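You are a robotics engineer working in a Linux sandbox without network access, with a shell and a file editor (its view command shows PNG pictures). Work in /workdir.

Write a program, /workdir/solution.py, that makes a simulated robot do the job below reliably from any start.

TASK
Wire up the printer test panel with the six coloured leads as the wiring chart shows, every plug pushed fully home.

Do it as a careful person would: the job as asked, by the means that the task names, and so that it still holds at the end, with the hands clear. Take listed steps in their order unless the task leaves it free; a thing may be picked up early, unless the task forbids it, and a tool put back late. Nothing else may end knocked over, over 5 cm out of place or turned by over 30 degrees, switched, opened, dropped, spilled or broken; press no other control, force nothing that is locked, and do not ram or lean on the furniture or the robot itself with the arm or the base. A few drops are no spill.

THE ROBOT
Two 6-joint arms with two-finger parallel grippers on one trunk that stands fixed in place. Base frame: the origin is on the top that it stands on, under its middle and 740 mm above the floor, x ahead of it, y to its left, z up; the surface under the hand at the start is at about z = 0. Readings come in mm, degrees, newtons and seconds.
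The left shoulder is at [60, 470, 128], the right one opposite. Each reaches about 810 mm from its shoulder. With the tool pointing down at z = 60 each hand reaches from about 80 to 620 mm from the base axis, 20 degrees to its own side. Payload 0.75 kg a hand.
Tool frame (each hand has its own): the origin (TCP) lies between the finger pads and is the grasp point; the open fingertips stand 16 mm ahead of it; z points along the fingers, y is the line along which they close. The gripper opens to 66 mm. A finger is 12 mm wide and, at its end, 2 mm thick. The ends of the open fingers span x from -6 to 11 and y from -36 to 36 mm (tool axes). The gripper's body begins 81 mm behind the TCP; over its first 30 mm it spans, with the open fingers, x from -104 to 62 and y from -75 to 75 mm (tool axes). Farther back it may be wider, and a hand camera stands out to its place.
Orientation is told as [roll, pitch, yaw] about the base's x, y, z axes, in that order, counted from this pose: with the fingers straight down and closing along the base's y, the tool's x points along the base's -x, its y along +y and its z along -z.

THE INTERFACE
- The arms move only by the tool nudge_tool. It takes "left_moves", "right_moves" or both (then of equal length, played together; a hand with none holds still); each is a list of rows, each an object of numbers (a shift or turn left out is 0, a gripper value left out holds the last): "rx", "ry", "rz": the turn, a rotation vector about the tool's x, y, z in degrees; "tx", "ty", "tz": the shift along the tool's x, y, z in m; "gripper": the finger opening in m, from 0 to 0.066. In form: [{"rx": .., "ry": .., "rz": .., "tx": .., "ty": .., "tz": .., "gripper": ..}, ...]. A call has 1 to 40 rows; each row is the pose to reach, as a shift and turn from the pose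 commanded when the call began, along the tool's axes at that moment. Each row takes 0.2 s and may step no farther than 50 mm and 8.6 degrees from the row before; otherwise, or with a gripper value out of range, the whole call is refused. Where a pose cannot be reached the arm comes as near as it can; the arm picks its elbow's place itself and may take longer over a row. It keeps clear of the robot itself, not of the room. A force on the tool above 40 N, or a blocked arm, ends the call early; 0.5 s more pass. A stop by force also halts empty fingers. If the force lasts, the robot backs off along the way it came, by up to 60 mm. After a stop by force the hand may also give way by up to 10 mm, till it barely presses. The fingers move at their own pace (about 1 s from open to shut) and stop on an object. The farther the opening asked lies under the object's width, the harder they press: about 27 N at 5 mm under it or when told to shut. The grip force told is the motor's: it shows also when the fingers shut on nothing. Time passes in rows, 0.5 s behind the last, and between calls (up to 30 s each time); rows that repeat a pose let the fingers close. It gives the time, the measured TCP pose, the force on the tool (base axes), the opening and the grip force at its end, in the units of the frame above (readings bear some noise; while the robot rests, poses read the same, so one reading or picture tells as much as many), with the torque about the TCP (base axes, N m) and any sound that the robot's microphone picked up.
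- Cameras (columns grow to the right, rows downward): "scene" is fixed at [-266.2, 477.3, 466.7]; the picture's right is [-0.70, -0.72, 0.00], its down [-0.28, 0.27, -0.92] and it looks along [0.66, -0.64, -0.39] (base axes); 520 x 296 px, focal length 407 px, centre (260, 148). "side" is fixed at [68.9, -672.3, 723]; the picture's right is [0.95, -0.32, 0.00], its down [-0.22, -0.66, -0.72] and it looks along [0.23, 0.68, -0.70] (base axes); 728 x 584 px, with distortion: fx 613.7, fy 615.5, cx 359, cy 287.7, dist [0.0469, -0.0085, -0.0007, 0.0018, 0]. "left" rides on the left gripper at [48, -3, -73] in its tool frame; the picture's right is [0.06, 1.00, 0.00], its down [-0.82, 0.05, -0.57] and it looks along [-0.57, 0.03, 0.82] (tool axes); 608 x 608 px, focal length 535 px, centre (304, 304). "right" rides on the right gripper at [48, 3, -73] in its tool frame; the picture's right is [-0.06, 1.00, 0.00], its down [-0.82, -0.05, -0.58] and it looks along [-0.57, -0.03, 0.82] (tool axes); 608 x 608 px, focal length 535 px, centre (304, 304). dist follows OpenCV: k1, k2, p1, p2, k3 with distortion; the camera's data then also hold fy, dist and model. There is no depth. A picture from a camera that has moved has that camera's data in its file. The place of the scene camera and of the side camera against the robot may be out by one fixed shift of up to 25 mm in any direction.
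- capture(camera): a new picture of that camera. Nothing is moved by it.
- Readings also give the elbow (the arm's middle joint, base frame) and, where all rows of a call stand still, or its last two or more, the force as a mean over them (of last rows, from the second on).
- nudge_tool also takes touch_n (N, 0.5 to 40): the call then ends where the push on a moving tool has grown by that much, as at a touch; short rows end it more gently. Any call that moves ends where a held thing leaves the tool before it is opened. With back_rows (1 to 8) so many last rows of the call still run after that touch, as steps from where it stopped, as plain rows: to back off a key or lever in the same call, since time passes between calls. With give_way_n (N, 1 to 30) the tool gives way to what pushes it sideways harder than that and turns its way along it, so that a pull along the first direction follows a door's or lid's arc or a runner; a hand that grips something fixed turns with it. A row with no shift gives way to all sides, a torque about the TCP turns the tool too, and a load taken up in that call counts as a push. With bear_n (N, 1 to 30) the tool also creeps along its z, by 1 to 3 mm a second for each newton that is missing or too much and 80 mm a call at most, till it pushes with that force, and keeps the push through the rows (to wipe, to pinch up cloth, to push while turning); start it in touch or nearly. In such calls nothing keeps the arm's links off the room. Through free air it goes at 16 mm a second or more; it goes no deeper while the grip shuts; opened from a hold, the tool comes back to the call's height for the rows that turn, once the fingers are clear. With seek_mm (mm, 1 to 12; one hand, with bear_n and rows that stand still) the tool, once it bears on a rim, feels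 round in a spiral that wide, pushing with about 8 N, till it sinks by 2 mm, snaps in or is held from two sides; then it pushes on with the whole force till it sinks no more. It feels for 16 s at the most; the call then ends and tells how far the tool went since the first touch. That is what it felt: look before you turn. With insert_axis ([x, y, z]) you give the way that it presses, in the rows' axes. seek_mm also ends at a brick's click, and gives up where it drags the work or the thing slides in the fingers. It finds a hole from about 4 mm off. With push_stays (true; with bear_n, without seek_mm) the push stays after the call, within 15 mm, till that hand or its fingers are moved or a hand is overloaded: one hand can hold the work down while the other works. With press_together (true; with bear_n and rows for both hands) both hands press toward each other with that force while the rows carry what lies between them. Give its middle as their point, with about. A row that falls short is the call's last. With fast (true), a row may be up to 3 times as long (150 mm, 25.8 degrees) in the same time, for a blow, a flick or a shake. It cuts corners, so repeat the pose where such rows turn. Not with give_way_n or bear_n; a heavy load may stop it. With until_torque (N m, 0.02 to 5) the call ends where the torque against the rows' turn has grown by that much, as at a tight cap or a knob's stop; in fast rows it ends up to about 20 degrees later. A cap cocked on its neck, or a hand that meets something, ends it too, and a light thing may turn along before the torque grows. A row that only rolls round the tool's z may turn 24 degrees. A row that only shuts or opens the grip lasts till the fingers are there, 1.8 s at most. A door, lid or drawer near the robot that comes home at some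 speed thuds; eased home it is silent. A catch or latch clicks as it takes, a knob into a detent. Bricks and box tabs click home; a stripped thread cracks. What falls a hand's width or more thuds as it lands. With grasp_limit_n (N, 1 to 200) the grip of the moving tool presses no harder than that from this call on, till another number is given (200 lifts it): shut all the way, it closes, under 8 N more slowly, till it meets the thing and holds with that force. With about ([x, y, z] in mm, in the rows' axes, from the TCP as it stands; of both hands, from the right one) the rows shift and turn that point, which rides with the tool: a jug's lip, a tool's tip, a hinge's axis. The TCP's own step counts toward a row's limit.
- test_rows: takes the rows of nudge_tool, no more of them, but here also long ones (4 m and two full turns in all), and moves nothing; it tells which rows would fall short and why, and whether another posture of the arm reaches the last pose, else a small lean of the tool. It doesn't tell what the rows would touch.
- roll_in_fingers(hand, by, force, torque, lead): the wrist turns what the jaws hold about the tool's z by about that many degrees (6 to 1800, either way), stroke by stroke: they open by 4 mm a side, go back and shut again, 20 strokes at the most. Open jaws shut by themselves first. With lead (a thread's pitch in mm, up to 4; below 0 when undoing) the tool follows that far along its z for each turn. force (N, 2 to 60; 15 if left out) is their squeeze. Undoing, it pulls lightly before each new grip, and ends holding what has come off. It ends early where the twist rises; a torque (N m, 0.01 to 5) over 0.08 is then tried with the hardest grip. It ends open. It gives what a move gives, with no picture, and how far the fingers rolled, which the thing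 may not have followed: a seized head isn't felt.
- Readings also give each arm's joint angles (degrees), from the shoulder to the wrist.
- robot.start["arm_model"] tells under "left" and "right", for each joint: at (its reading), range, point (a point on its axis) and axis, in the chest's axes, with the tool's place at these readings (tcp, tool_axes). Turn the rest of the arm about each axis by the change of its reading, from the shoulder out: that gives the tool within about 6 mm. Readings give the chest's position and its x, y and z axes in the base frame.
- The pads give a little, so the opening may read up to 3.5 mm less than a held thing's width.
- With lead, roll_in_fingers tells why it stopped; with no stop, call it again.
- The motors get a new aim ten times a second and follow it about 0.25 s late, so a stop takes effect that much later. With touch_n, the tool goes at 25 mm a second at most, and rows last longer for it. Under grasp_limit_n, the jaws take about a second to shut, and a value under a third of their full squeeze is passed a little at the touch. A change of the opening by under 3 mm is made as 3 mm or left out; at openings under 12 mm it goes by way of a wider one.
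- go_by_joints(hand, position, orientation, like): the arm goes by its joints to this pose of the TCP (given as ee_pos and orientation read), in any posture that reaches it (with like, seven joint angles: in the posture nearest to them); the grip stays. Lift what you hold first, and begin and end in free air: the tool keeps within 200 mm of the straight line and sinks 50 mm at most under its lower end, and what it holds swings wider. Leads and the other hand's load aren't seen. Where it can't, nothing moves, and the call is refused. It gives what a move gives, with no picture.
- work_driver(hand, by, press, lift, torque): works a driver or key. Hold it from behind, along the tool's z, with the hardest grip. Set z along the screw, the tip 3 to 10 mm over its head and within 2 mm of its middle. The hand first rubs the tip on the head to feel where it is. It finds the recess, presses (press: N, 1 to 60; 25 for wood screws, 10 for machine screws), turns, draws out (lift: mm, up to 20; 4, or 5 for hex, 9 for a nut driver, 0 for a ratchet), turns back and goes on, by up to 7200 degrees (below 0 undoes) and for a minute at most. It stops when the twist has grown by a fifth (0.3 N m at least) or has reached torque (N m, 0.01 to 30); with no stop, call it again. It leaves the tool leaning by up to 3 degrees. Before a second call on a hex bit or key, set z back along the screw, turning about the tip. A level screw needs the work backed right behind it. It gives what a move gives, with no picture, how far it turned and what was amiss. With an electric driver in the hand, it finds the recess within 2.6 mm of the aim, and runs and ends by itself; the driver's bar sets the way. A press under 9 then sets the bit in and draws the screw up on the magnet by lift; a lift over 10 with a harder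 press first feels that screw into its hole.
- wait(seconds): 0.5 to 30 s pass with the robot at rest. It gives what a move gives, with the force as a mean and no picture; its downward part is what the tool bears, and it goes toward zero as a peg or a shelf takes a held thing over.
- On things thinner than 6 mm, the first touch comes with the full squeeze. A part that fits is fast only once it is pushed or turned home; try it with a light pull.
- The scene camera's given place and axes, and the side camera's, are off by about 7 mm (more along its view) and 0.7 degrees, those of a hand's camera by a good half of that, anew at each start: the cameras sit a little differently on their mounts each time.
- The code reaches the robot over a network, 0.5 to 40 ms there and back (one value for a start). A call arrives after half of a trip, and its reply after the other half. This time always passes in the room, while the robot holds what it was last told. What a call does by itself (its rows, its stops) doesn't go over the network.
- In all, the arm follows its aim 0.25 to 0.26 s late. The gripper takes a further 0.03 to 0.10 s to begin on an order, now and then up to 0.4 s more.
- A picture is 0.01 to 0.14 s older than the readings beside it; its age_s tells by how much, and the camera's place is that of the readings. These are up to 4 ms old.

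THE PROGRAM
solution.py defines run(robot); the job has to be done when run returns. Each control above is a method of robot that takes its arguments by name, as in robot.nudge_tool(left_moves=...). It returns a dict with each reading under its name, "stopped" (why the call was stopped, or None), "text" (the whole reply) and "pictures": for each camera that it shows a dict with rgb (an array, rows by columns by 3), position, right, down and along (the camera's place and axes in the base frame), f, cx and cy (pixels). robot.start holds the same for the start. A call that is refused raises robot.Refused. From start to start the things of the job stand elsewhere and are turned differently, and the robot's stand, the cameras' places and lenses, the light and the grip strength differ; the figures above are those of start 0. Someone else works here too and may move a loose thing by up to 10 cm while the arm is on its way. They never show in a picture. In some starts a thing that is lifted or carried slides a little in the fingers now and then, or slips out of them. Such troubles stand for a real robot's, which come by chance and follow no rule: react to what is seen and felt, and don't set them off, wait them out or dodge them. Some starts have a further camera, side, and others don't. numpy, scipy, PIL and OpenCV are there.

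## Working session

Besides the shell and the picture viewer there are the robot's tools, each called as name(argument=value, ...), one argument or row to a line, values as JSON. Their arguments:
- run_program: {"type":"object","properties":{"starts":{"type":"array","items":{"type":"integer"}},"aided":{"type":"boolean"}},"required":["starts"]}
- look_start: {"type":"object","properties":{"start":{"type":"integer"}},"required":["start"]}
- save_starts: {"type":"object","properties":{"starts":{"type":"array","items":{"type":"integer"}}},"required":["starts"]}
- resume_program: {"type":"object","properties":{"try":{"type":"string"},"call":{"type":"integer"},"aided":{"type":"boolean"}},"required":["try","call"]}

Start 0 reads:
time_s: 0.0
left_ee_pos: [326.8, 133.2, 229.0]
left_orientation: [1.0, 0.8, -0.3]
left_ft_force: [0.2, -0.1, 0.2]
left_moment: [0.01, 0.02, 0.0]
left_grip_width: 65.9
left_finger_force: 0.1
left_joint angles: [51.6, 15.1, 0.0, 69.9, 0.0, 96.3, 51.2]
left_elbow: [144.0, 364.0, 402.0]
right_ee_pos: [301.3, -184.5, 286.1]
right_orientation: [-0.8, 0.8, 0.4]
right_ft_force: [-0.8, 0.0, 0.4]
right_moment: [0.01, 0.02, -0.02]
right_grip_width: 65.9
right_finger_force: 0.0
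right_joint angles: [49.8, 4.9, 0.0, 72.8, 0.1, 103.5, 49.3]
right_elbow: [115.0, -404.9, 422.0]
chest position: [0.1, -0.2, 128.1]
chest axes: [[1.0, -0.0002, 0.0], [0.0002, 1.0, 0.0], [0.0, 0.0, 1.0]]
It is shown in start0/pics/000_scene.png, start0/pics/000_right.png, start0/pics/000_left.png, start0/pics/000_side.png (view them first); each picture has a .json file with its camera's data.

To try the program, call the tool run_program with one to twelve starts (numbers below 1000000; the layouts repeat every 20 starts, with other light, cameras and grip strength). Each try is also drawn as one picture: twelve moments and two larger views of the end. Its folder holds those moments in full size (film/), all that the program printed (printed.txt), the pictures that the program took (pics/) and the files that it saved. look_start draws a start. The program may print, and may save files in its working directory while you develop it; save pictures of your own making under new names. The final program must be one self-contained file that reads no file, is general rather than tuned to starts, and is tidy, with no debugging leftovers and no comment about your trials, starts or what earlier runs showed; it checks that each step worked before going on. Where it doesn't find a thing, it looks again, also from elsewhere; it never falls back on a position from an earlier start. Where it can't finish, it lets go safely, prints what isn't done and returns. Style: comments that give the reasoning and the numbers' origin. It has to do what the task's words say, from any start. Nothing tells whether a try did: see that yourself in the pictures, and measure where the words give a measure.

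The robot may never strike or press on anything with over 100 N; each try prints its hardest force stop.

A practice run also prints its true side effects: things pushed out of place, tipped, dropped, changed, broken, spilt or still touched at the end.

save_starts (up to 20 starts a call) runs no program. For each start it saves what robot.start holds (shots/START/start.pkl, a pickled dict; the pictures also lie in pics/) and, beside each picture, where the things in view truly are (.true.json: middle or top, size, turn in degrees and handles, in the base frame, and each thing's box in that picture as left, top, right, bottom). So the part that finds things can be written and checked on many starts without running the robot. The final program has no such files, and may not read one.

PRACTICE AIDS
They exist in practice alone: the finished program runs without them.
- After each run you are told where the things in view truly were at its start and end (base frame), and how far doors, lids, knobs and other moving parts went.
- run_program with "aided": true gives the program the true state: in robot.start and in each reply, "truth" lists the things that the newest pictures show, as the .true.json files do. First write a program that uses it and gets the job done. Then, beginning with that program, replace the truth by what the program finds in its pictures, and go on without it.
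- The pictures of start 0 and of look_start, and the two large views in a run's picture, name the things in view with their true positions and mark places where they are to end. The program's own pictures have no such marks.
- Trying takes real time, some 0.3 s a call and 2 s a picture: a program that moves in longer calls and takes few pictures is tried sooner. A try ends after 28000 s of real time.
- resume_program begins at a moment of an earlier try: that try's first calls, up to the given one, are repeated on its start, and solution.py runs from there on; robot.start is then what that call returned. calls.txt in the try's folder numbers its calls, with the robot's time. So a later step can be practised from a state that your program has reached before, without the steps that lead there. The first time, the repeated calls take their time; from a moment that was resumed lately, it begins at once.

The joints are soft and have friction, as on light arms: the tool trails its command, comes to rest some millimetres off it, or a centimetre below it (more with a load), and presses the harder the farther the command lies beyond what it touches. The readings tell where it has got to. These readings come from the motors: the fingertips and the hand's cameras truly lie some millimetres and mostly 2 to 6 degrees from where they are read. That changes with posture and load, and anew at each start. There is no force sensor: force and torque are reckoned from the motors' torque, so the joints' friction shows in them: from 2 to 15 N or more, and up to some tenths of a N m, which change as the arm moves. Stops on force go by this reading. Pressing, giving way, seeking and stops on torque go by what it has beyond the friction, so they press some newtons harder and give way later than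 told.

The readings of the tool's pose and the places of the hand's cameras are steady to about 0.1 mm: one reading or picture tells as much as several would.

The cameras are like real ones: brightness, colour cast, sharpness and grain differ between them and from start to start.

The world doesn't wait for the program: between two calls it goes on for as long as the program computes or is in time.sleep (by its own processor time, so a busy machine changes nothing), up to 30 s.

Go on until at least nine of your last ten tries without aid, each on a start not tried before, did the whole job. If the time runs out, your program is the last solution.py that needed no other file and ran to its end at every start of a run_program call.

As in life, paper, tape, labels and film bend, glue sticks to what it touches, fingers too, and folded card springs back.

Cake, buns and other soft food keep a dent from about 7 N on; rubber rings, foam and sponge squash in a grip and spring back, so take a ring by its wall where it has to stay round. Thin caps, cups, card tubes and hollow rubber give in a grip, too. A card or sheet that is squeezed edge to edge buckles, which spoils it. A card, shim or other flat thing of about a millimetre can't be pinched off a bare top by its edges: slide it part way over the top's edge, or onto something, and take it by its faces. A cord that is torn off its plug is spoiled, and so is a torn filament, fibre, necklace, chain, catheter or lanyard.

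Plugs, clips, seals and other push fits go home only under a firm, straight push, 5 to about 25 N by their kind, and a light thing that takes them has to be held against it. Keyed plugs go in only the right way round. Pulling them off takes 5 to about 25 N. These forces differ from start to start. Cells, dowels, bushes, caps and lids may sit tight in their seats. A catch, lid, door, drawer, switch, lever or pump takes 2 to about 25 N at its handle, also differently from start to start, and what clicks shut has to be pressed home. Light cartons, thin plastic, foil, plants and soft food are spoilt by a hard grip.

```bash
cd /workdir && ls -laR . | head -50 && cat start0/pics/*.json && nproc && python3 -c "import cv2, scipy, numpy, sys; print(cv2.__version__, scipy.__version__, numpy.__version__, sys.version)"
```

```text
.:
total 16
drwxr-xr-x  4 agent agent 4096 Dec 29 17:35 .
drwxr-xr-x 22 root  root  4096 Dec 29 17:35 ..
drwxr-xr-x  2 agent agent 4096 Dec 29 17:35 pics
drwxr-xr-x  3 agent agent 4096 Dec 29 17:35 start0

./pics:
total 8
drwxr-xr-x 2 agent agent 4096 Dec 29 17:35 .
drwxr-xr-x 4 agent agent 4096 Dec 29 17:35 ..

./start0:
total 12
drwxr-xr-x 3 agent agent 4096 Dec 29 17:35 .
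drwxr-xr-x 4 agent agent 4096 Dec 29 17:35 ..
drwxr-xr-x 2 agent agent 4096 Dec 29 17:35 pics

./start0/pics:
total 1808
drwxr-xr-x 2 agent agent   4096 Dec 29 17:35 .
drwxr-xr-x 3 agent agent   4096 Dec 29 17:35 ..
-rw-r--r-- 1 agent agent    193 Jan  1  1970 000_left.json
-rw-r--r-- 1 agent agent 373352 Jan  1  1970 000_left.png
-rw-r--r-- 1 agent agent    197 Jan  1  1970 000_right.json
-rw-r--r-- 1 agent agent 518988 Jan  1  1970 000_right.png
-rw-r--r-- 1 agent agent    196 Jan  1  1970 000_scene.json
-rw-r--r-- 1 agent agent 280017 Jan  1  1970 000_scene.png
-rw-r--r-- 1 agent agent    272 Jan  1  1970 000_side.json
-rw-r--r-- 1 agent agent 643243 Jan  1  1970 000_side.png
{"position": [279.6, 129.3, 302.4], "right": [-0.054, 0.9984, 0.0183], "down": [0.8255, 0.0343, 0.5634], "along": [0.5619, 0.0456, -0.826], "f": 534.8, "cx": 304.0, "cy": 304.0, "age_s": 0.125}{"position": [255.5, -180.3, 359.3], "right": [0.0519, 0.9985, -0.0156], "down": [0.8252, -0.0341, 0.5639], "along": [0.5625, -0.042, -0.8257], "f": 534.8, "cx": 304.0, "cy": 304.0, "age_s": 0.139}{"position": [-266.2, 477.3, 466.7], "right": [-0.6986, -0.7155, 0.0], "down": [-0.278, 0.2715, -0.9214], "along": [0.6593, -0.6437, -0.3886], "f": 406.6, "cx": 260.0, "cy": 148.0, "age_s": 0.117}{"position": [68.9, -672.3, 723.0], "right": [0.9479, -0.3185, 0.0], "down": [-0.2226, -0.6626, -0.7151], "along": [0.2278, 0.6779, -0.699], "f": 613.7, "cx": 359.0, "cy": 287.7, "fy": 615.5, "dist": [0.0469, -0.0085, -0.0007, 0.0018, 0], "model": "radial", "age_s": 0.12}2
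4.12.0 1.16.1 2.3.5 3.13.15 (main, Aug  5 2026, 12:25:43) [GCC 15.3.0]
```

View /workdir/start0/pics/000_scene.png

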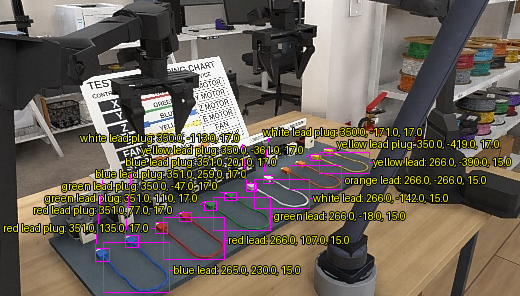

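View /workdir/start0/pics/000_right.png

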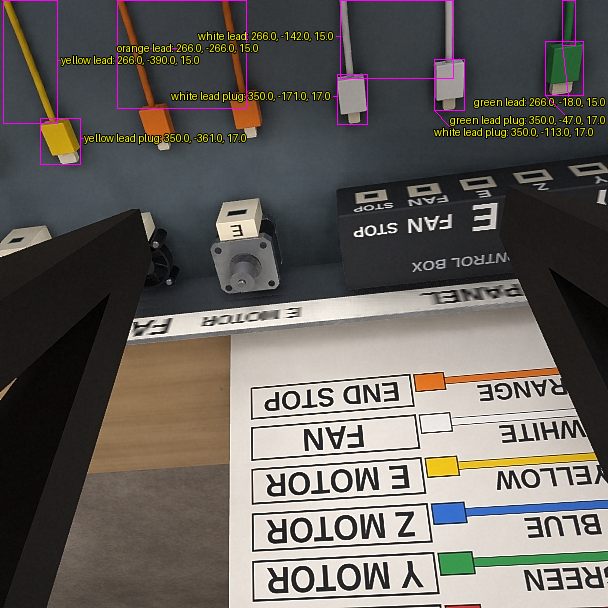

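View /workdir/start0/pics/000_left.png

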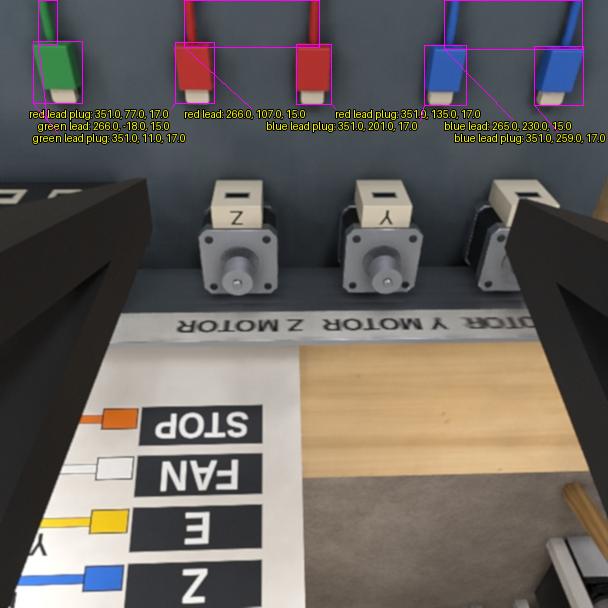

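View /workdir/start0/pics/000_side.png

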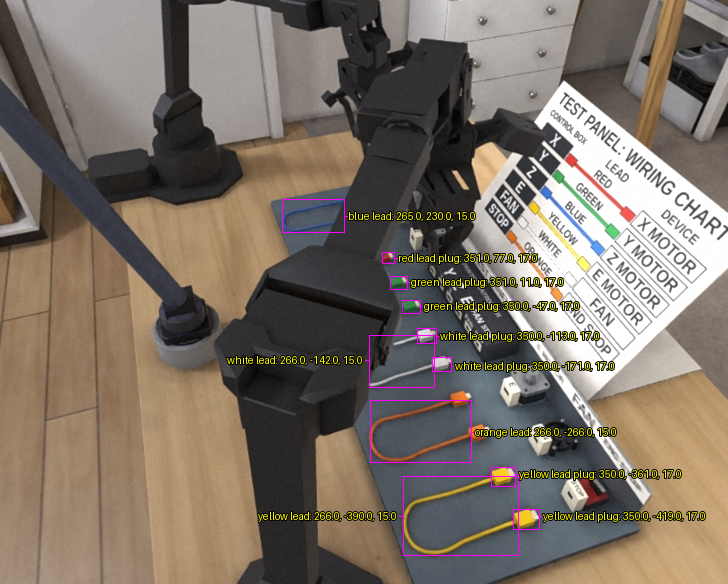

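save_starts(
  starts=[0,1,2,3,4,5,6,7,8,9,10,11,12,13,14,15,16,17,18,19],
)

```text
shots/0: start.pkl, pics/000_scene.true.json, pics/000_right.true.json, pics/000_left.true.json, pics/000_side.true.json
shots/1: start.pkl, pics/000_scene.true.json, pics/000_right.true.json, pics/000_left.true.json, pics/000_side.true.json
shots/2: start.pkl, pics/000_scene.true.json, pics/000_right.true.json, pics/000_left.true.json, pics/000_side.true.json
shots/3: start.pkl, pics/000_scene.true.json, pics/000_right.true.json, pics/000_left.true.json, pics/000_side.true.json
shots/4: start.pkl, pics/000_scene.true.json, pics/000_right.true.json, pics/000_left.true.json, pics/000_side.true.json
shots/5: start.pkl, pics/000_scene.true.json, pics/000_right.true.json, pics/000_left.true.json, pics/000_side.true.json
shots/6: start.pkl, pics/000_scene.true.json, pics/000_right.true.json, pics/000_left.true.json, pics/000_side.true.json
shots/7: start.pkl, pics/000_scene.true.json, pics/000_right.true.json, pics/000_left.true.json, pics/000_side.true.json
shots/8: start.pkl, pics/000_scene.true.json, pics/000_right.true.json, pics/000_left.true.json, pics/000_side.true.json
shots/9: start.pkl, pics/000_scene.true.json, pics/000_right.true.json, pics/000_left.true.json, pics/000_side.true.json
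shots/10: start.pkl, pics/000_scene.true.json, pics/000_right.true.json, pics/000_left.true.json, pics/000_side.true.json
shots/11: start.pkl, pics/000_scene.true.json, pics/000_right.true.json, pics/000_left.true.json, pics/000_side.true.json
shots/12: start.pkl, pics/000_scene.true.json, pics/000_right.true.json, pics/000_left.true.json, pics/000_side.true.json
shots/13: start.pkl, pics/000_scene.true.json, pics/000_right.true.json, pics/000_left.true.json, pics/000_side.true.json
shots/14: start.pkl, pics/000_scene.true.json, pics/000_right.true.json, pics/000_left.true.json, pics/000_side.true.json
shots/15: start.pkl, pics/000_scene.true.json, pics/000_right.true.json, pics/000_left.true.json, pics/000_side.true.json
shots/16: start.pkl, pics/000_scene.true.json, pics/000_right.true.json, pics/000_left.true.json, pics/000_side.true.json
shots/17: start.pkl, pics/000_scene.true.json, pics/000_right.true.json, pics/000_left.true.json, pics/000_side.true.json
shots/18: start.pkl, pics/000_scene.true.json, pics/000_right.true.json, pics/000_left.true.json, pics/000_side.true.json
shots/19: start.pkl, pics/000_scene.true.json, pics/000_right.true.json, pics/000_left.true.json, pics/000_side.true.json
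```

```bash
cd /workdir && ls shots/0 shots/0/pics && cat shots/0/pics/000_right.true.json && python3 -c "
import pickle, pprint
d=pickle.load(open('shots/0/start.pkl','rb'))
for k,v in d.items():
    if k=='pictures':
        for c,p in v.items(): print(c,{a:(b.shape if a=='rgb' else b) for a,b in p.items()})
    else: print(k, v)
"
```

```text
shots/0:
pics
start.pkl

shots/0/pics:
000_left.json
000_left.png
000_left.true.json
000_right.json
000_right.png
000_right.true.json
000_scene.json
000_scene.png
000_scene.true.json
000_side.json
000_side.png
000_side.true.json
{"time_s": 0.0, "things": [{"name": "red lead", "centre": [266.0, 107.0, 15.0], "corners": [[339.0, 77.0, 17.0], [339.0, 135.0, 17.0], [214.0, 131.0, 14.0], [212.0, 87.0, 14.0]], "top_z": 17.0}, {"name": "red lead plug", "centre": [351.0, 135.0, 17.0], "size": [16.0, 10.0, 27.0], "yaw": -90.0, "tilt": 90, "foot_top_z": [12.0, 22.0]}, {"name": "red lead plug", "centre": [351.0, 77.0, 17.0], "size": [16.0, 10.0, 27.0], "yaw": -90.0, "tilt": 90, "foot_top_z": [12.0, 22.0]}, {"name": "green lead", "centre": [266.0, -18.0, 15.0], "corners": [[339.0, -47.0, 17.0], [339.0, 11.0, 17.0], [216.0, 4.0, 14.0], [212.0, -37.0, 14.0]], "top_z": 17.0, "box": [562, 0, 575, 45]}, {"name": "green lead plug", "centre": [351.0, 11.0, 17.0], "size": [16.0, 10.0, 27.0], "yaw": -90.0, "tilt": 90, "foot_top_z": [12.0, 22.0]}, {"name": "green lead plug", "centre": [350.0, -47.0, 17.0], "size": [16.0, 10.0, 27.0], "yaw": -90.0, "tilt": 90, "foot_top_z": [12.0, 22.0], "box": [545, 41, 583, 95]}, {"name": "blue lead", "centre": [265.0, 230.0, 15.0], "corners": [[339.0, 201.0, 17.0], [339.0, 259.0, 17.0], [211.0, 250.0, 14.0], [210.0, 208.0, 14.0]], "top_z": 17.0}, {"name": "blue lead plug", "centre": [351.0, 259.0, 17.0], "size": [16.0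, 10.0, 27.0], "yaw": -90.0, "tilt": 90, "foot_top_z": [12.0, 22.0]}, {"name": "blue lead plug", "centre": [351.0, 201.0, 17.0], "size": [16.0, 10.0, 27.0], "yaw": -90.0, "tilt": 90, "foot_top_z": [12.0, 22.0]}, {"name": "yellow lead", "centre": [266.0, -390.0, 15.0], "corners": [[339.0, -419.0, 17.0], [339.0, -361.0, 17.0], [215.0, -367.0, 14.0], [215.0, -413.0, 14.0]], "top_z": 17.0, "box": [3, 0, 57, 123]}, {"name": "yellow lead plug", "centre": [350.0, -361.0, 17.0], "size": [16.0, 10.0, 27.0], "yaw": -90.0, "tilt": 90, "foot_top_z": [12.0, 22.0], "box": [40, 118, 80, 164]}, {"name": "yellow lead plug", "centre": [350.0, -419.0, 17.0], "size": [16.0, 10.0, 27.0], "yaw": -90.0, "tilt": 90, "foot_top_z": [12.0, 22.0]}, {"name": "white lead", "centre": [266.0, -142.0, 15.0], "corners": [[339.0, -171.0, 17.0], [339.0, -113.0, 17.0], [216.0, -120.0, 14.0], [212.0, -161.0, 14.0]], "top_z": 17.0, "box": [340, 0, 453, 78]}, {"name": "white lead plug", "centre": [350.0, -113.0, 17.0], "size": [16.0, 10.0, 27.0], "yaw": -90.0, "tilt": 90, "foot_top_z": [12.0, 22.0], "box": [434, 59, 464, 110]}, {"name": "white lead plug", "centre": [350.0, -171.0, 17.0], "size": [16.0, 10.0, 27.0], "yaw": -90.0, "tilt": 90, "foot_top_z": [12.0, 22.0], "box": [337, 74, 367, 124]}, {"name": "orange lead", "centre": [266.0, -266.0, 15.0], "corners": [[339.0, -295.0, 17.0], [339.0, -237.0, 17.0], [215.0, -243.0, 14.0], [215.0, -289.0, 14.0]], "top_z": 17.0, "box": [117, 0, 246, 108]}]}stopped None
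text time_s: 0.0
left_ee_pos: [326.8, 133.2, 229.0]
left_orientation: [1.0, 0.8, -0.3]
left_ft_force: [0.2, -0.1, 0.2]
left_moment: [0.01, 0.02, 0.0]
left_grip_width: 65.9
left_finger_force: 0.1
left_joint angles: [51.6, 15.1, 0.0, 69.9, 0.0, 96.3, 51.2]
left_elbow: [144.0, 364.0, 402.0]
right_ee_pos: [301.3, -184.5, 286.1]
right_orientation: [-0.8, 0.8, 0.4]
right_ft_force: [-0.8, 0.0, 0.4]
right_moment: [0.01, 0.02, -0.02]
right_grip_width: 65.9
right_finger_force: 0.0
right_joint angles: [49.8, 4.9, 0.0, 72.8, 0.1, 103.5, 49.3]
right_elbow: [115.0, -404.9, 422.0]
chest position: [0.1, -0.2, 128.1]
chest axes: [[1.0, -0.0002, 0.0], [0.0002, 1.0, 0.0], [0.0, 0.0, 1.0]]
time_s 0.0
left_ee_pos [326.8, 133.2, 229.0]
left_orientation [1.0, 0.8, -0.3]
left_ft_force [0.2, -0.1, 0.2]
left_moment [0.01, 0.02, 0.0]
left_grip_width 65.9
left_finger_force 0.1
left_joint angles [51.6, 15.1, 0.0, 69.9, 0.0, 96.3, 51.2]
left_elbow [144.0, 364.0, 402.0]
right_ee_pos [301.3, -184.5, 286.1]
right_orientation [-0.8, 0.8, 0.4]
right_ft_force [-0.8, 0.0, 0.4]
right_moment [0.01, 0.02, -0.02]
right_grip_width 65.9
right_finger_force 0.0
right_joint angles [49.8, 4.9, 0.0, 72.8, 0.1, 103.5, 49.3]
right_elbow [115.0, -404.9, 422.0]
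chest position [0.1, -0.2, 128.1]
chest axes [[1.0, -0.0002, 0.0], [0.0002, 1.0, 0.0], [0.0, 0.0, 1.0]]
scene {'position': array([-266.2,  477.3,  466.7]), 'right': array([-0.6986, -0.7155,  0.    ]), 'down': array([-0.278 ,  0.2715, -0.9214]), 'along': array([ 0.6593, -0.6437, -0.3886]), 'f': 406.6, 'cx': 260.0, 'cy': 148.0, 'age_s': 0.117, 'rgb': (296, 520, 3)}
right {'position': array([ 255.5, -180.3,  359.3]), 'right': array([ 0.0519,  0.9985, -0.0156]), 'down': array([ 0.8252, -0.0341,  0.5639]), 'along': array([ 0.5625, -0.042 , -0.8257]), 'f': 534.8, 'cx': 304.0, 'cy': 304.0, 'age_s': 0.139, 'rgb': (608, 608, 3)}
left {'position': array([279.6, 129.3, 302.4]), 'right': array([-0.054 ,  0.9984,  0.0183]), 'down': array([0.8255, 0.0343, 0.5634]), 'along': array([ 0.5619,  0.0456, -0.826 ]), 'f': 534.8, 'cx': 304.0, 'cy': 304.0, 'age_s': 0.125, 'rgb': (608, 608, 3)}
side {'position': array([  68.9, -672.3,  723. ]), 'right': array([ 0.9479, -0.3185,  0.    ]), 'down': array([-0.2226, -0.6626, -0.7151]), 'along': array([ 0.2278,  0.6779, -0.699 ]), 'f': 613.7, 'cx': 359.0, 'cy': 287.7, 'fy': 615.5, 'dist': array([ 0.0469, -0.0085, -0.0007,  0.0018,  0.    ]), 'model': 'radial', 'age_s': 0.12, 'rgb': (584, 728, 3)}
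arm_model {'left': {'at': [51.58, 15.06, 0.0, 69.91, 0.05, 96.34, 51.21], 'range': [[-175.0, 175.0], [-104.0, 70.0], [0.0, 0.0], [2.0, 178.0], [-175.0, 175.0], [-105.0, 126.0], [-175.0, 175.0]], 'point': [[60.0, 470.0, -48.0], [60.0, 470.0, 0.0], [60.0, 470.0, 0.0], [144.2, 363.9, 274.3], [268.0, 207.8, 291.8], [329.9, 129.8, 300.6], [328.3, 131.6, 195.8]], 'axis': [[0.0, 0.0, -1.0], [0.7834, 0.6215, 0.0], [0.0, 0.0, 0.0], [0.7834, 0.6215, 0.0], [-0.6191, 0.7804, -0.0876], [0.7835, 0.6214, -0.0009], [0.0149, -0.0174, 0.9997]], 'slides': [False, False, False, False, False, False, False], 'tcp': [327.0, 133.2, 100.9], 'tool_axes': [[-0.9999, 0.0056, 0.0142], [0.0059, 0.9998, 0.0173], [-0.0141, 0.0174, -0.9997]]}, 'right': {'at': [49.77, 4.91, 0.0, 72.78, 0.07, 103.49, 49.29], 'range': [[-175.0, 175.0], [-104.0, 70.0], [0.0, 0.0], [2.0, 178.0], [-175.0, 175.0], [-105.0, 126.0], [-175.0, 175.0]], 'point': [[60.0, -470.0, -48.0], [60.0, -470.0, 0.0], [60.0, -470.0, 0.0], [114.9, -405.1, 293.8], [241.1, -255.9, 336.5], [304.2, -181.3, 357.8], [302.7, -182.9, 253.1]], 'axis': [[0.0, 0.0, 1.0], [-0.7635, 0.6458, 0.0], [0.0, 0.0, 0.0], [-0.7635, 0.6458, 0.0], [0.631, 0.7459, 0.2132], [-0.7637, 0.6456, 0.0012], [-0.0142, -0.0149, -0.9998]], 'slides': [False, False, False, False, False, False, False], 'tcp': [301.4, -184.3, 158.1], 'tool_axes': [[-0.9999, -0.0077, 0.0135], [-0.0079, 0.9999, -0.0148], [-0.0134, -0.0149, -0.9998]]}}
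```

```bash
cd /workdir && python3 -c "
import json,glob
for s in range(20):
    th={}
    for f in glob.glob(f'shots/{s}/pics/*.true.json'):
        j=json.load(open(f))
        if s==0: print(f,type(j), [t.get('name') for t in (j if isinstance(j,list) else j.get('things',[]))])
"

```

```text
shots/0/pics/000_side.true.json <class 'dict'> ['red lead', 'red lead plug', 'red lead plug', 'green lead', 'green lead plug', 'green lead plug', 'blue lead', 'blue lead plug', 'blue lead plug', 'yellow lead', 'yellow lead plug', 'yellow lead plug', 'white lead', 'white lead plug', 'white lead plug', 'orange lead']
shots/0/pics/000_scene.true.json <class 'dict'> ['red lead', 'red lead plug', 'red lead plug', 'green lead', 'green lead plug', 'green lead plug', 'blue lead', 'blue lead plug', 'blue lead plug', 'yellow lead', 'yellow lead plug', 'yellow lead plug', 'white lead', 'white lead plug', 'white lead plug', 'orange lead']
shots/0/pics/000_right.true.json <class 'dict'> ['red lead', 'red lead plug', 'red lead plug', 'green lead', 'green lead plug', 'green lead plug', 'blue lead', 'blue lead plug', 'blue lead plug', 'yellow lead', 'yellow lead plug', 'yellow lead plug', 'white lead', 'white lead plug', 'white lead plug', 'orange lead']
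shots/0/pics/000_left.true.json <class 'dict'> ['red lead', 'red lead plug', 'red lead plug', 'green lead', 'green lead plug', 'green lead plug', 'blue lead', 'blue lead plug', 'blue lead plug', 'yellow lead', 'yellow lead plug', 'yellow lead plug', 'white lead', 'white lead plug', 'white lead plug', 'orange lead']
```

```bash
cd /workdir && mkdir -p tmp && python3 -c "
import json,glob,pickle,cv2,numpy as np,os
for s in range(20):
    d=pickle.load(open(f'shots/{s}/start.pkl','rb'))
    j=json.load(open(f'shots/{s}/pics/000_right.true.json'))
    print(s, list(d['pictures']), d['left_ee_pos'], d['right_ee_pos'], d['chest position'], d['arm_model']['left']['point'][1], d['pictures']['scene']['position'])
    for t in j['things']:
        if 'plug' in t['name']: print('    ',t['name'],t['centre'],t['yaw'], end='')
        elif 'lead' not in t['name']: print(t)
    print()
for k in range(0,20,4):
    rows=[]
    for s in range(k,k+4):
        d=pickle.load(open(f'shots/{s}/start.pkl','rb'))
        P=d['pictures']
        ims=[cv2.resize(P[c]['rgb'][::-1,::-1],(400,400)) for c in ('left','right')]
        ims.append(cv2.resize(P['scene']['rgb'],(700,400)))
        ims.append(cv2.resize(P['side']['rgb'],(500,400)) if 'side' in P else np.zeros((400,500,3),np.uint8))
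        rows.append(np.hstack(ims))
    cv2.imwrite(f'tmp/sheet{k}.png',np.vstack(rows)[:,:,::-1])
"

```

```text
0 ['scene', 'right', 'left', 'side'] [326.8, 133.2, 229.0] [301.3, -184.5, 286.1] [0.1, -0.2, 128.1] [60.0, 470.0, 0.0] [-266.2  477.3  466.7]
     red lead plug [351.0, 135.0, 17.0] -90.0     red lead plug [351.0, 77.0, 17.0] -90.0     green lead plug [351.0, 11.0, 17.0] -90.0     green lead plug [350.0, -47.0, 17.0] -90.0     blue lead plug [351.0, 259.0, 17.0] -90.0     blue lead plug [351.0, 201.0, 17.0] -90.0     yellow lead plug [350.0, -361.0, 17.0] -90.0     yellow lead plug [350.0, -419.0, 17.0] -90.0     white lead plug [350.0, -113.0, 17.0] -90.0     white lead plug [350.0, -171.0, 17.0] -90.0
1 ['scene', 'right', 'left', 'side'] [335.5, 108.6, 228.2] [308.7, -169.9, 229.8] [0.2, -0.0, 128.0] [60.0, 470.0, 0.0] [  84.3 -822.4  477.9]
     red lead plug [352.0, 136.0, 17.0] -91.0     red lead plug [351.0, 78.0, 17.0] -91.0     green lead plug [350.0, 12.0, 17.0] -91.0     green lead plug [349.0, -45.0, 17.0] -91.0     blue lead plug [354.0, 260.0, 17.0] -91.0     blue lead plug [353.0, 202.0, 17.0] -91.0     yellow lead plug [345.0, -359.0, 17.0] -91.0     yellow lead plug [344.0, -417.0, 17.0] -91.0     white lead plug [348.0, -111.0, 17.0] -91.0     white lead plug [348.0, -169.0, 17.0] -91.0
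2 ['scene', 'right', 'left', 'side'] [343.6, 80.5, 228.5] [312.1, -163.5, 229.2] [0.0, -0.1, 128.2] [60.0, 470.0, 0.0] [ 880.7 -185.9  722.6]
     red lead plug [328.0, 133.0, 17.0] -88.0     red lead plug [330.0, 75.0, 17.0] -88.0     green lead plug [332.0, 9.0, 17.0] -88.0     green lead plug [333.0, -48.0, 17.0] -88.0     blue lead plug [324.0, 257.0, 17.0] -88.0     blue lead plug [326.0, 199.0, 17.0] -88.0     yellow lead plug [343.0, -362.0, 17.0] -88.0     yellow lead plug [345.0, -420.0, 17.0] -88.0     white lead plug [335.0, -114.0, 17.0] -88.0     white lead plug [337.0, -172.0, 17.0] -88.0
3 ['scene', 'right', 'left', 'side'] [335.1, 109.9, 228.7] [359.7, -210.2, 229.2] [0.1, 0.1, 128.1] [60.0, 470.0, 0.0] [ 208.8 -877.6  319.6]
     red lead plug [335.0, 140.0, 17.0] -90.0     red lead plug [334.0, 82.0, 17.0] -90.0     green lead plug [334.0, 16.0, 17.0] -90.0     green lead plug [334.0, -42.0, 17.0] -90.0     blue lead plug [335.0, 264.0, 17.0] -90.0     blue lead plug [335.0, 206.0, 17.0] -90.0     yellow lead plug [333.0, -356.0, 17.0] -90.0     yellow lead plug [333.0, -414.0, 17.0] -90.0     white lead plug [334.0, -108.0, 17.0] -90.0     white lead plug [334.0, -166.0, 17.0] -90.0
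4 ['scene', 'right', 'left', 'side'] [331.1, 122.4, 228.8] [309.9, -169.9, 272.5] [0.0, 0.2, 128.0] [60.0, 470.0, 0.0] [ 3.000e-01 -8.240e+02  4.039e+02]
     red lead plug [351.0, 135.0, 17.0] -90.0     red lead plug [351.0, 77.0, 17.0] -90.0     green lead plug [351.0, 11.0, 17.0] -90.0     green lead plug [350.0, -47.0, 17.0] -90.0     blue lead plug [351.0, 259.0, 17.0] -90.0     blue lead plug [351.0, 201.0, 17.0] -90.0     yellow lead plug [350.0, -361.0, 17.0] -90.0     yellow lead plug [350.0, -419.0, 17.0] -90.0     white lead plug [350.0, -113.0, 17.0] -90.0     white lead plug [350.0, -171.0, 17.0] -90.0
5 ['scene', 'right', 'left', 'side'] [279.4, 218.4, 322.8] [286.2, -24.2, 227.6] [0.0, -0.1, 127.9] [60.0, 470.0, 0.0] [891.7  85.6 721.6]
     red lead plug [350.0, 231.0, 17.0] -88.0     red lead plug [352.0, 173.0, 17.0] -88.0     green lead plug [354.0, 107.0, 17.0] -88.0     green lead plug [355.0, 49.0, 17.0] -88.0     blue lead plug [346.0, 354.0, 17.0] -88.0     blue lead plug [348.0, 296.0, 17.0] -88.0     yellow lead plug [365.0, -265.0, 17.0] -88.0     yellow lead plug [367.0, -323.0, 17.0] -88.0     white lead plug [357.0, -17.0, 17.0] -88.0     white lead plug [359.0, -75.0, 17.0] -88.0
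6 ['scene', 'right', 'left', 'side'] [331.2, 123.1, 228.8] [309.3, -170.6, 229.9] [-0.2, 0.0, 127.9] [60.0, 470.0, 0.0] [ 232.8 -886.4  330.5]
     red lead plug [350.0, 131.0, 17.0] -91.0     red lead plug [349.0, 73.0, 17.0] -91.0     green lead plug [347.0, 8.0, 17.0] -91.0     green lead plug [346.0, -50.0, 17.0] -91.0     blue lead plug [353.0, 255.0, 17.0] -91.0     blue lead plug [352.0, 197.0, 17.0] -91.0     yellow lead plug [340.0, -364.0, 17.0] -91.0     yellow lead plug [338.0, -422.0, 17.0] -91.0     white lead plug [345.0, -116.0, 17.0] -91.0     white lead plug [344.0, -174.0, 17.0] -91.0
7 ['scene', 'right', 'left', 'side'] [408.9, 288.5, 230.1] [346.2, -63.4, 227.6] [-0.1, -0.1, 127.8] [60.0, 470.0, 0.0] [ 930.  -171.8  637.7]
     red lead plug [308.0, 228.0, 17.0] -85.0     red lead plug [314.0, 171.0, 17.0] -85.0     green lead plug [320.0, 105.0, 17.0] -85.0     green lead plug [325.0, 47.0, 17.0] -85.0     blue lead plug [297.0, 352.0, 17.0] -85.0     blue lead plug [302.0, 294.0, 17.0] -85.0     yellow lead plug [355.0, -265.0, 17.0] -85.0     yellow lead plug [360.0, -323.0, 17.0] -85.0     white lead plug [331.0, -18.0, 17.0] -85.0     white lead plug [337.0, -76.0, 17.0] -85.0
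8 ['scene', 'right', 'left', 'side'] [280.7, 67.6, 274.8] [314.3, -159.5, 230.3] [0.0, 0.0, 128.0] [60.0, 470.0, 0.0] [ 830.2 -145.7  783.5]
     red lead plug [351.0, 135.0, 17.0] -90.0     red lead plug [351.0, 77.0, 17.0] -90.0     green lead plug [351.0, 11.0, 17.0] -90.0     green lead plug [350.0, -47.0, 17.0] -90.0     blue lead plug [351.0, 259.0, 17.0] -90.0     blue lead plug [351.0, 201.0, 17.0] -90.0     yellow lead plug [350.0, -361.0, 17.0] -90.0     yellow lead plug [350.0, -419.0, 17.0] -90.0     white lead plug [350.0, -113.0, 17.0] -90.0     white lead plug [350.0, -171.0, 17.0] -90.0
9 ['scene', 'right', 'left', 'side'] [336.1, 106.3, 228.2] [313.2, -162.4, 230.2] [-0.1, 0.1, 128.0] [60.0, 470.0, 0.0] [-75.5 -10.6 624.6]
     red lead plug [363.0, 140.0, 17.0] -91.0     red lead plug [362.0, 82.0, 17.0] -91.0     green lead plug [361.0, 16.0, 17.0] -91.0     green lead plug [360.0, -42.0, 17.0] -91.0     blue lead plug [365.0, 263.0, 17.0] -91.0     blue lead plug [364.0, 206.0, 17.0] -91.0     yellow lead plug [354.0, -356.0, 17.0] -91.0     yellow lead plug [353.0, -414.0, 17.0] -91.0     white lead plug [358.0, -108.0, 17.0] -91.0     white lead plug [357.0, -166.0, 17.0] -91.0
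10 ['scene', 'right', 'left', 'side'] [336.3, 108.6, 266.3] [304.9, -178.4, 262.0] [-0.1, -0.0, 128.1] [60.0, 470.0, 0.0] [-220.6  525.   450.4]
     red lead plug [351.0, 135.0, 17.0] -90.0     red lead plug [351.0, 77.0, 17.0] -90.0     green lead plug [351.0, 11.0, 17.0] -90.0     green lead plug [350.0, -47.0, 17.0] -90.0     blue lead plug [351.0, 259.0, 17.0] -90.0     blue lead plug [351.0, 201.0, 17.0] -90.0     yellow lead plug [350.0, -361.0, 17.0] -90.0     yellow lead plug [350.0, -419.0, 17.0] -90.0     white lead plug [350.0, -113.0, 17.0] -90.0     white lead plug [350.0, -171.0, 17.0] -90.0
11 ['scene', 'right', 'left', 'side'] [319.0, 270.6, 297.9] [347.0, -57.1, 228.3] [0.3, -0.0, 128.0] [60.0, 470.0, 0.0] [ 770.8 -149.5  802.1]
     red lead plug [316.0, 237.0, 17.0] -92.0     red lead plug [314.0, 179.0, 17.0] -92.0     green lead plug [312.0, 114.0, 17.0] -92.0     green lead plug [311.0, 56.0, 17.0] -92.0     blue lead plug [320.0, 361.0, 17.0] -92.0     blue lead plug [318.0, 303.0, 17.0] -92.0     yellow lead plug [302.0, -258.0, 17.0] -92.0     yellow lead plug [300.0, -316.0, 17.0] -92.0     white lead plug [309.0, -10.0, 17.0] -92.0     white lead plug [307.0, -68.0, 17.0] -92.0
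12 ['scene', 'right', 'left', 'side'] [277.9, 80.3, 278.8] [310.7, -166.3, 229.8] [-0.1, 0.1, 128.0] [60.0, 470.0, 0.0] [845.1 116.6 736. ]
     red lead plug [351.0, 135.0, 17.0] -90.0     red lead plug [351.0, 77.0, 17.0] -90.0     green lead plug [351.0, 11.0, 17.0] -90.0     green lead plug [350.0, -47.0, 17.0] -90.0     blue lead plug [351.0, 259.0, 17.0] -90.0     blue lead plug [351.0, 201.0, 17.0] -90.0     yellow lead plug [350.0, -361.0, 17.0] -90.0     yellow lead plug [350.0, -419.0, 17.0] -90.0     white lead plug [350.0, -113.0, 17.0] -90.0     white lead plug [350.0, -171.0, 17.0] -90.0
13 ['scene', 'right', 'left', 'side'] [334.7, 111.6, 228.6] [323.9, -138.8, 229.5] [0.1, 0.1, 128.0] [60.0, 470.0, 0.0] [-283.4  506.7  326. ]
     red lead plug [346.0, 139.0, 17.0] -93.0     red lead plug [343.0, 81.0, 17.0] -93.0     green lead plug [340.0, 15.0, 17.0] -93.0     green lead plug [337.0, -43.0, 17.0] -93.0     blue lead plug [351.0, 263.0, 17.0] -93.0     blue lead plug [349.0, 205.0, 17.0] -93.0     yellow lead plug [323.0, -357.0, 17.0] -93.0     yellow lead plug [320.0, -415.0, 17.0] -93.0     white lead plug [334.0, -109.0, 17.0] -93.0     white lead plug [332.0, -167.0, 17.0] -93.0
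14 ['scene', 'right', 'left', 'side'] [329.5, 126.6, 229.4] [315.8, -156.7, 259.3] [-0.2, -0.1, 128.0] [60.0, 470.0, 0.0] [-285.4  518.9  322.1]
     red lead plug [354.0, 138.0, 17.0] -89.0     red lead plug [356.0, 80.0, 17.0] -89.0     green lead plug [357.0, 14.0, 17.0] -89.0     green lead plug [358.0, -44.0, 17.0] -89.0     blue lead plug [351.0, 262.0, 17.0] -89.0     blue lead plug [353.0, 204.0, 17.0] -89.0     yellow lead plug [365.0, -358.0, 17.0] -89.0     yellow lead plug [367.0, -416.0, 17.0] -89.0     white lead plug [360.0, -110.0, 17.0] -89.0     white lead plug [361.0, -168.0, 17.0] -89.0
15 ['scene', 'right', 'left', 'side'] [327.5, 261.2, 277.9] [286.1, -20.1, 227.7] [0.2, 0.1, 128.0] [60.0, 470.0, 0.0] [  84.1 -760.1  351.3]
     red lead plug [333.0, 231.0, 17.0] -91.0     red lead plug [332.0, 173.0, 17.0] -91.0     green lead plug [330.0, 107.0, 17.0] -91.0     green lead plug [329.0, 49.0, 17.0] -91.0     blue lead plug [335.0, 355.0, 17.0] -91.0     blue lead plug [334.0, 297.0, 17.0] -91.0     yellow lead plug [324.0, -265.0, 17.0] -91.0     yellow lead plug [323.0, -323.0, 17.0] -91.0     white lead plug [328.0, -17.0, 17.0] -91.0     white lead plug [327.0, -75.0, 17.0] -91.0
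16 ['scene', 'right', 'left', 'side'] [297.8, 190.7, 261.3] [327.7, -128.7, 229.5] [0.0, -0.2, 128.0] [60.0, 470.0, 0.0] [ 867.8 -134.8  683.9]
     red lead plug [327.0, 181.0, 17.0] -92.0     red lead plug [325.0, 123.0, 17.0] -92.0     green lead plug [323.0, 57.0, 17.0] -92.0     green lead plug [322.0, -1.0, 17.0] -92.0     blue lead plug [330.0, 305.0, 17.0] -92.0     blue lead plug [328.0, 247.0, 17.0] -92.0     yellow lead plug [313.0, -315.0, 17.0] -92.0     yellow lead plug [311.0, -373.0, 17.0] -92.0     white lead plug [320.0, -67.0, 17.0] -92.0     white lead plug [318.0, -125.0, 17.0] -92.0
17 ['scene', 'right', 'left', 'side'] [348.8, 230.2, 229.7] [282.4, -52.8, 259.3] [0.0, -0.2, 128.0] [60.0, 470.0, 0.0] [ 721.5 -311.8  784. ]
     red lead plug [351.0, 233.0, 17.0] -91.0     red lead plug [350.0, 175.0, 17.0] -91.0     green lead plug [348.0, 109.0, 17.0] -91.0     green lead plug [347.0, 51.0, 17.0] -91.0     blue lead plug [354.0, 357.0, 17.0] -91.0     blue lead plug [353.0, 299.0, 17.0] -91.0     yellow lead plug [339.0, -263.0, 17.0] -91.0     yellow lead plug [337.0, -321.0, 17.0] -91.0     white lead plug [345.0, -15.0, 17.0] -91.0     white lead plug [343.0, -73.0, 17.0] -91.0
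18 ['scene', 'right', 'left', 'side'] [338.2, 100.9, 228.3] [322.2, -142.3, 229.3] [-0.1, 0.0, 128.1] [60.0, 470.0, 0.0] [ 840.3 -405.2  670.8]
     red lead plug [350.0, 136.0, 17.0] -92.0     red lead plug [349.0, 78.0, 17.0] -92.0     green lead plug [347.0, 13.0, 17.0] -92.0     green lead plug [345.0, -45.0, 17.0] -92.0     blue lead plug [354.0, 260.0, 17.0] -92.0     blue lead plug [353.0, 202.0, 17.0] -92.0     yellow lead plug [335.0, -359.0, 17.0] -92.0     yellow lead plug [333.0, -417.0, 17.0] -92.0     white lead plug [343.0, -111.0, 17.0] -92.0     white lead plug [341.0, -169.0, 17.0] -92.0
19 ['scene', 'right', 'left', 'side'] [342.1, 85.7, 228.2] [325.7, -134.8, 229.7] [-0.1, 0.0, 128.1] [60.0, 470.0, 0.0] [-236.9  535.2  343.2]
     red lead plug [311.0, 131.0, 17.0] -89.0     red lead plug [312.0, 73.0, 17.0] -89.0     green lead plug [313.0, 7.0, 17.0] -89.0     green lead plug [313.0, -51.0, 17.0] -89.0     blue lead plug [310.0, 255.0, 17.0] -89.0     blue lead plug [311.0, 197.0, 17.0] -89.0     yellow lead plug [317.0, -365.0, 17.0] -89.0     yellow lead plug [317.0, -423.0, 17.0] -89.0     white lead plug [314.0, -117.0, 17.0] -89.0     white lead plug [315.0, -175.0, 17.0] -89.0
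```

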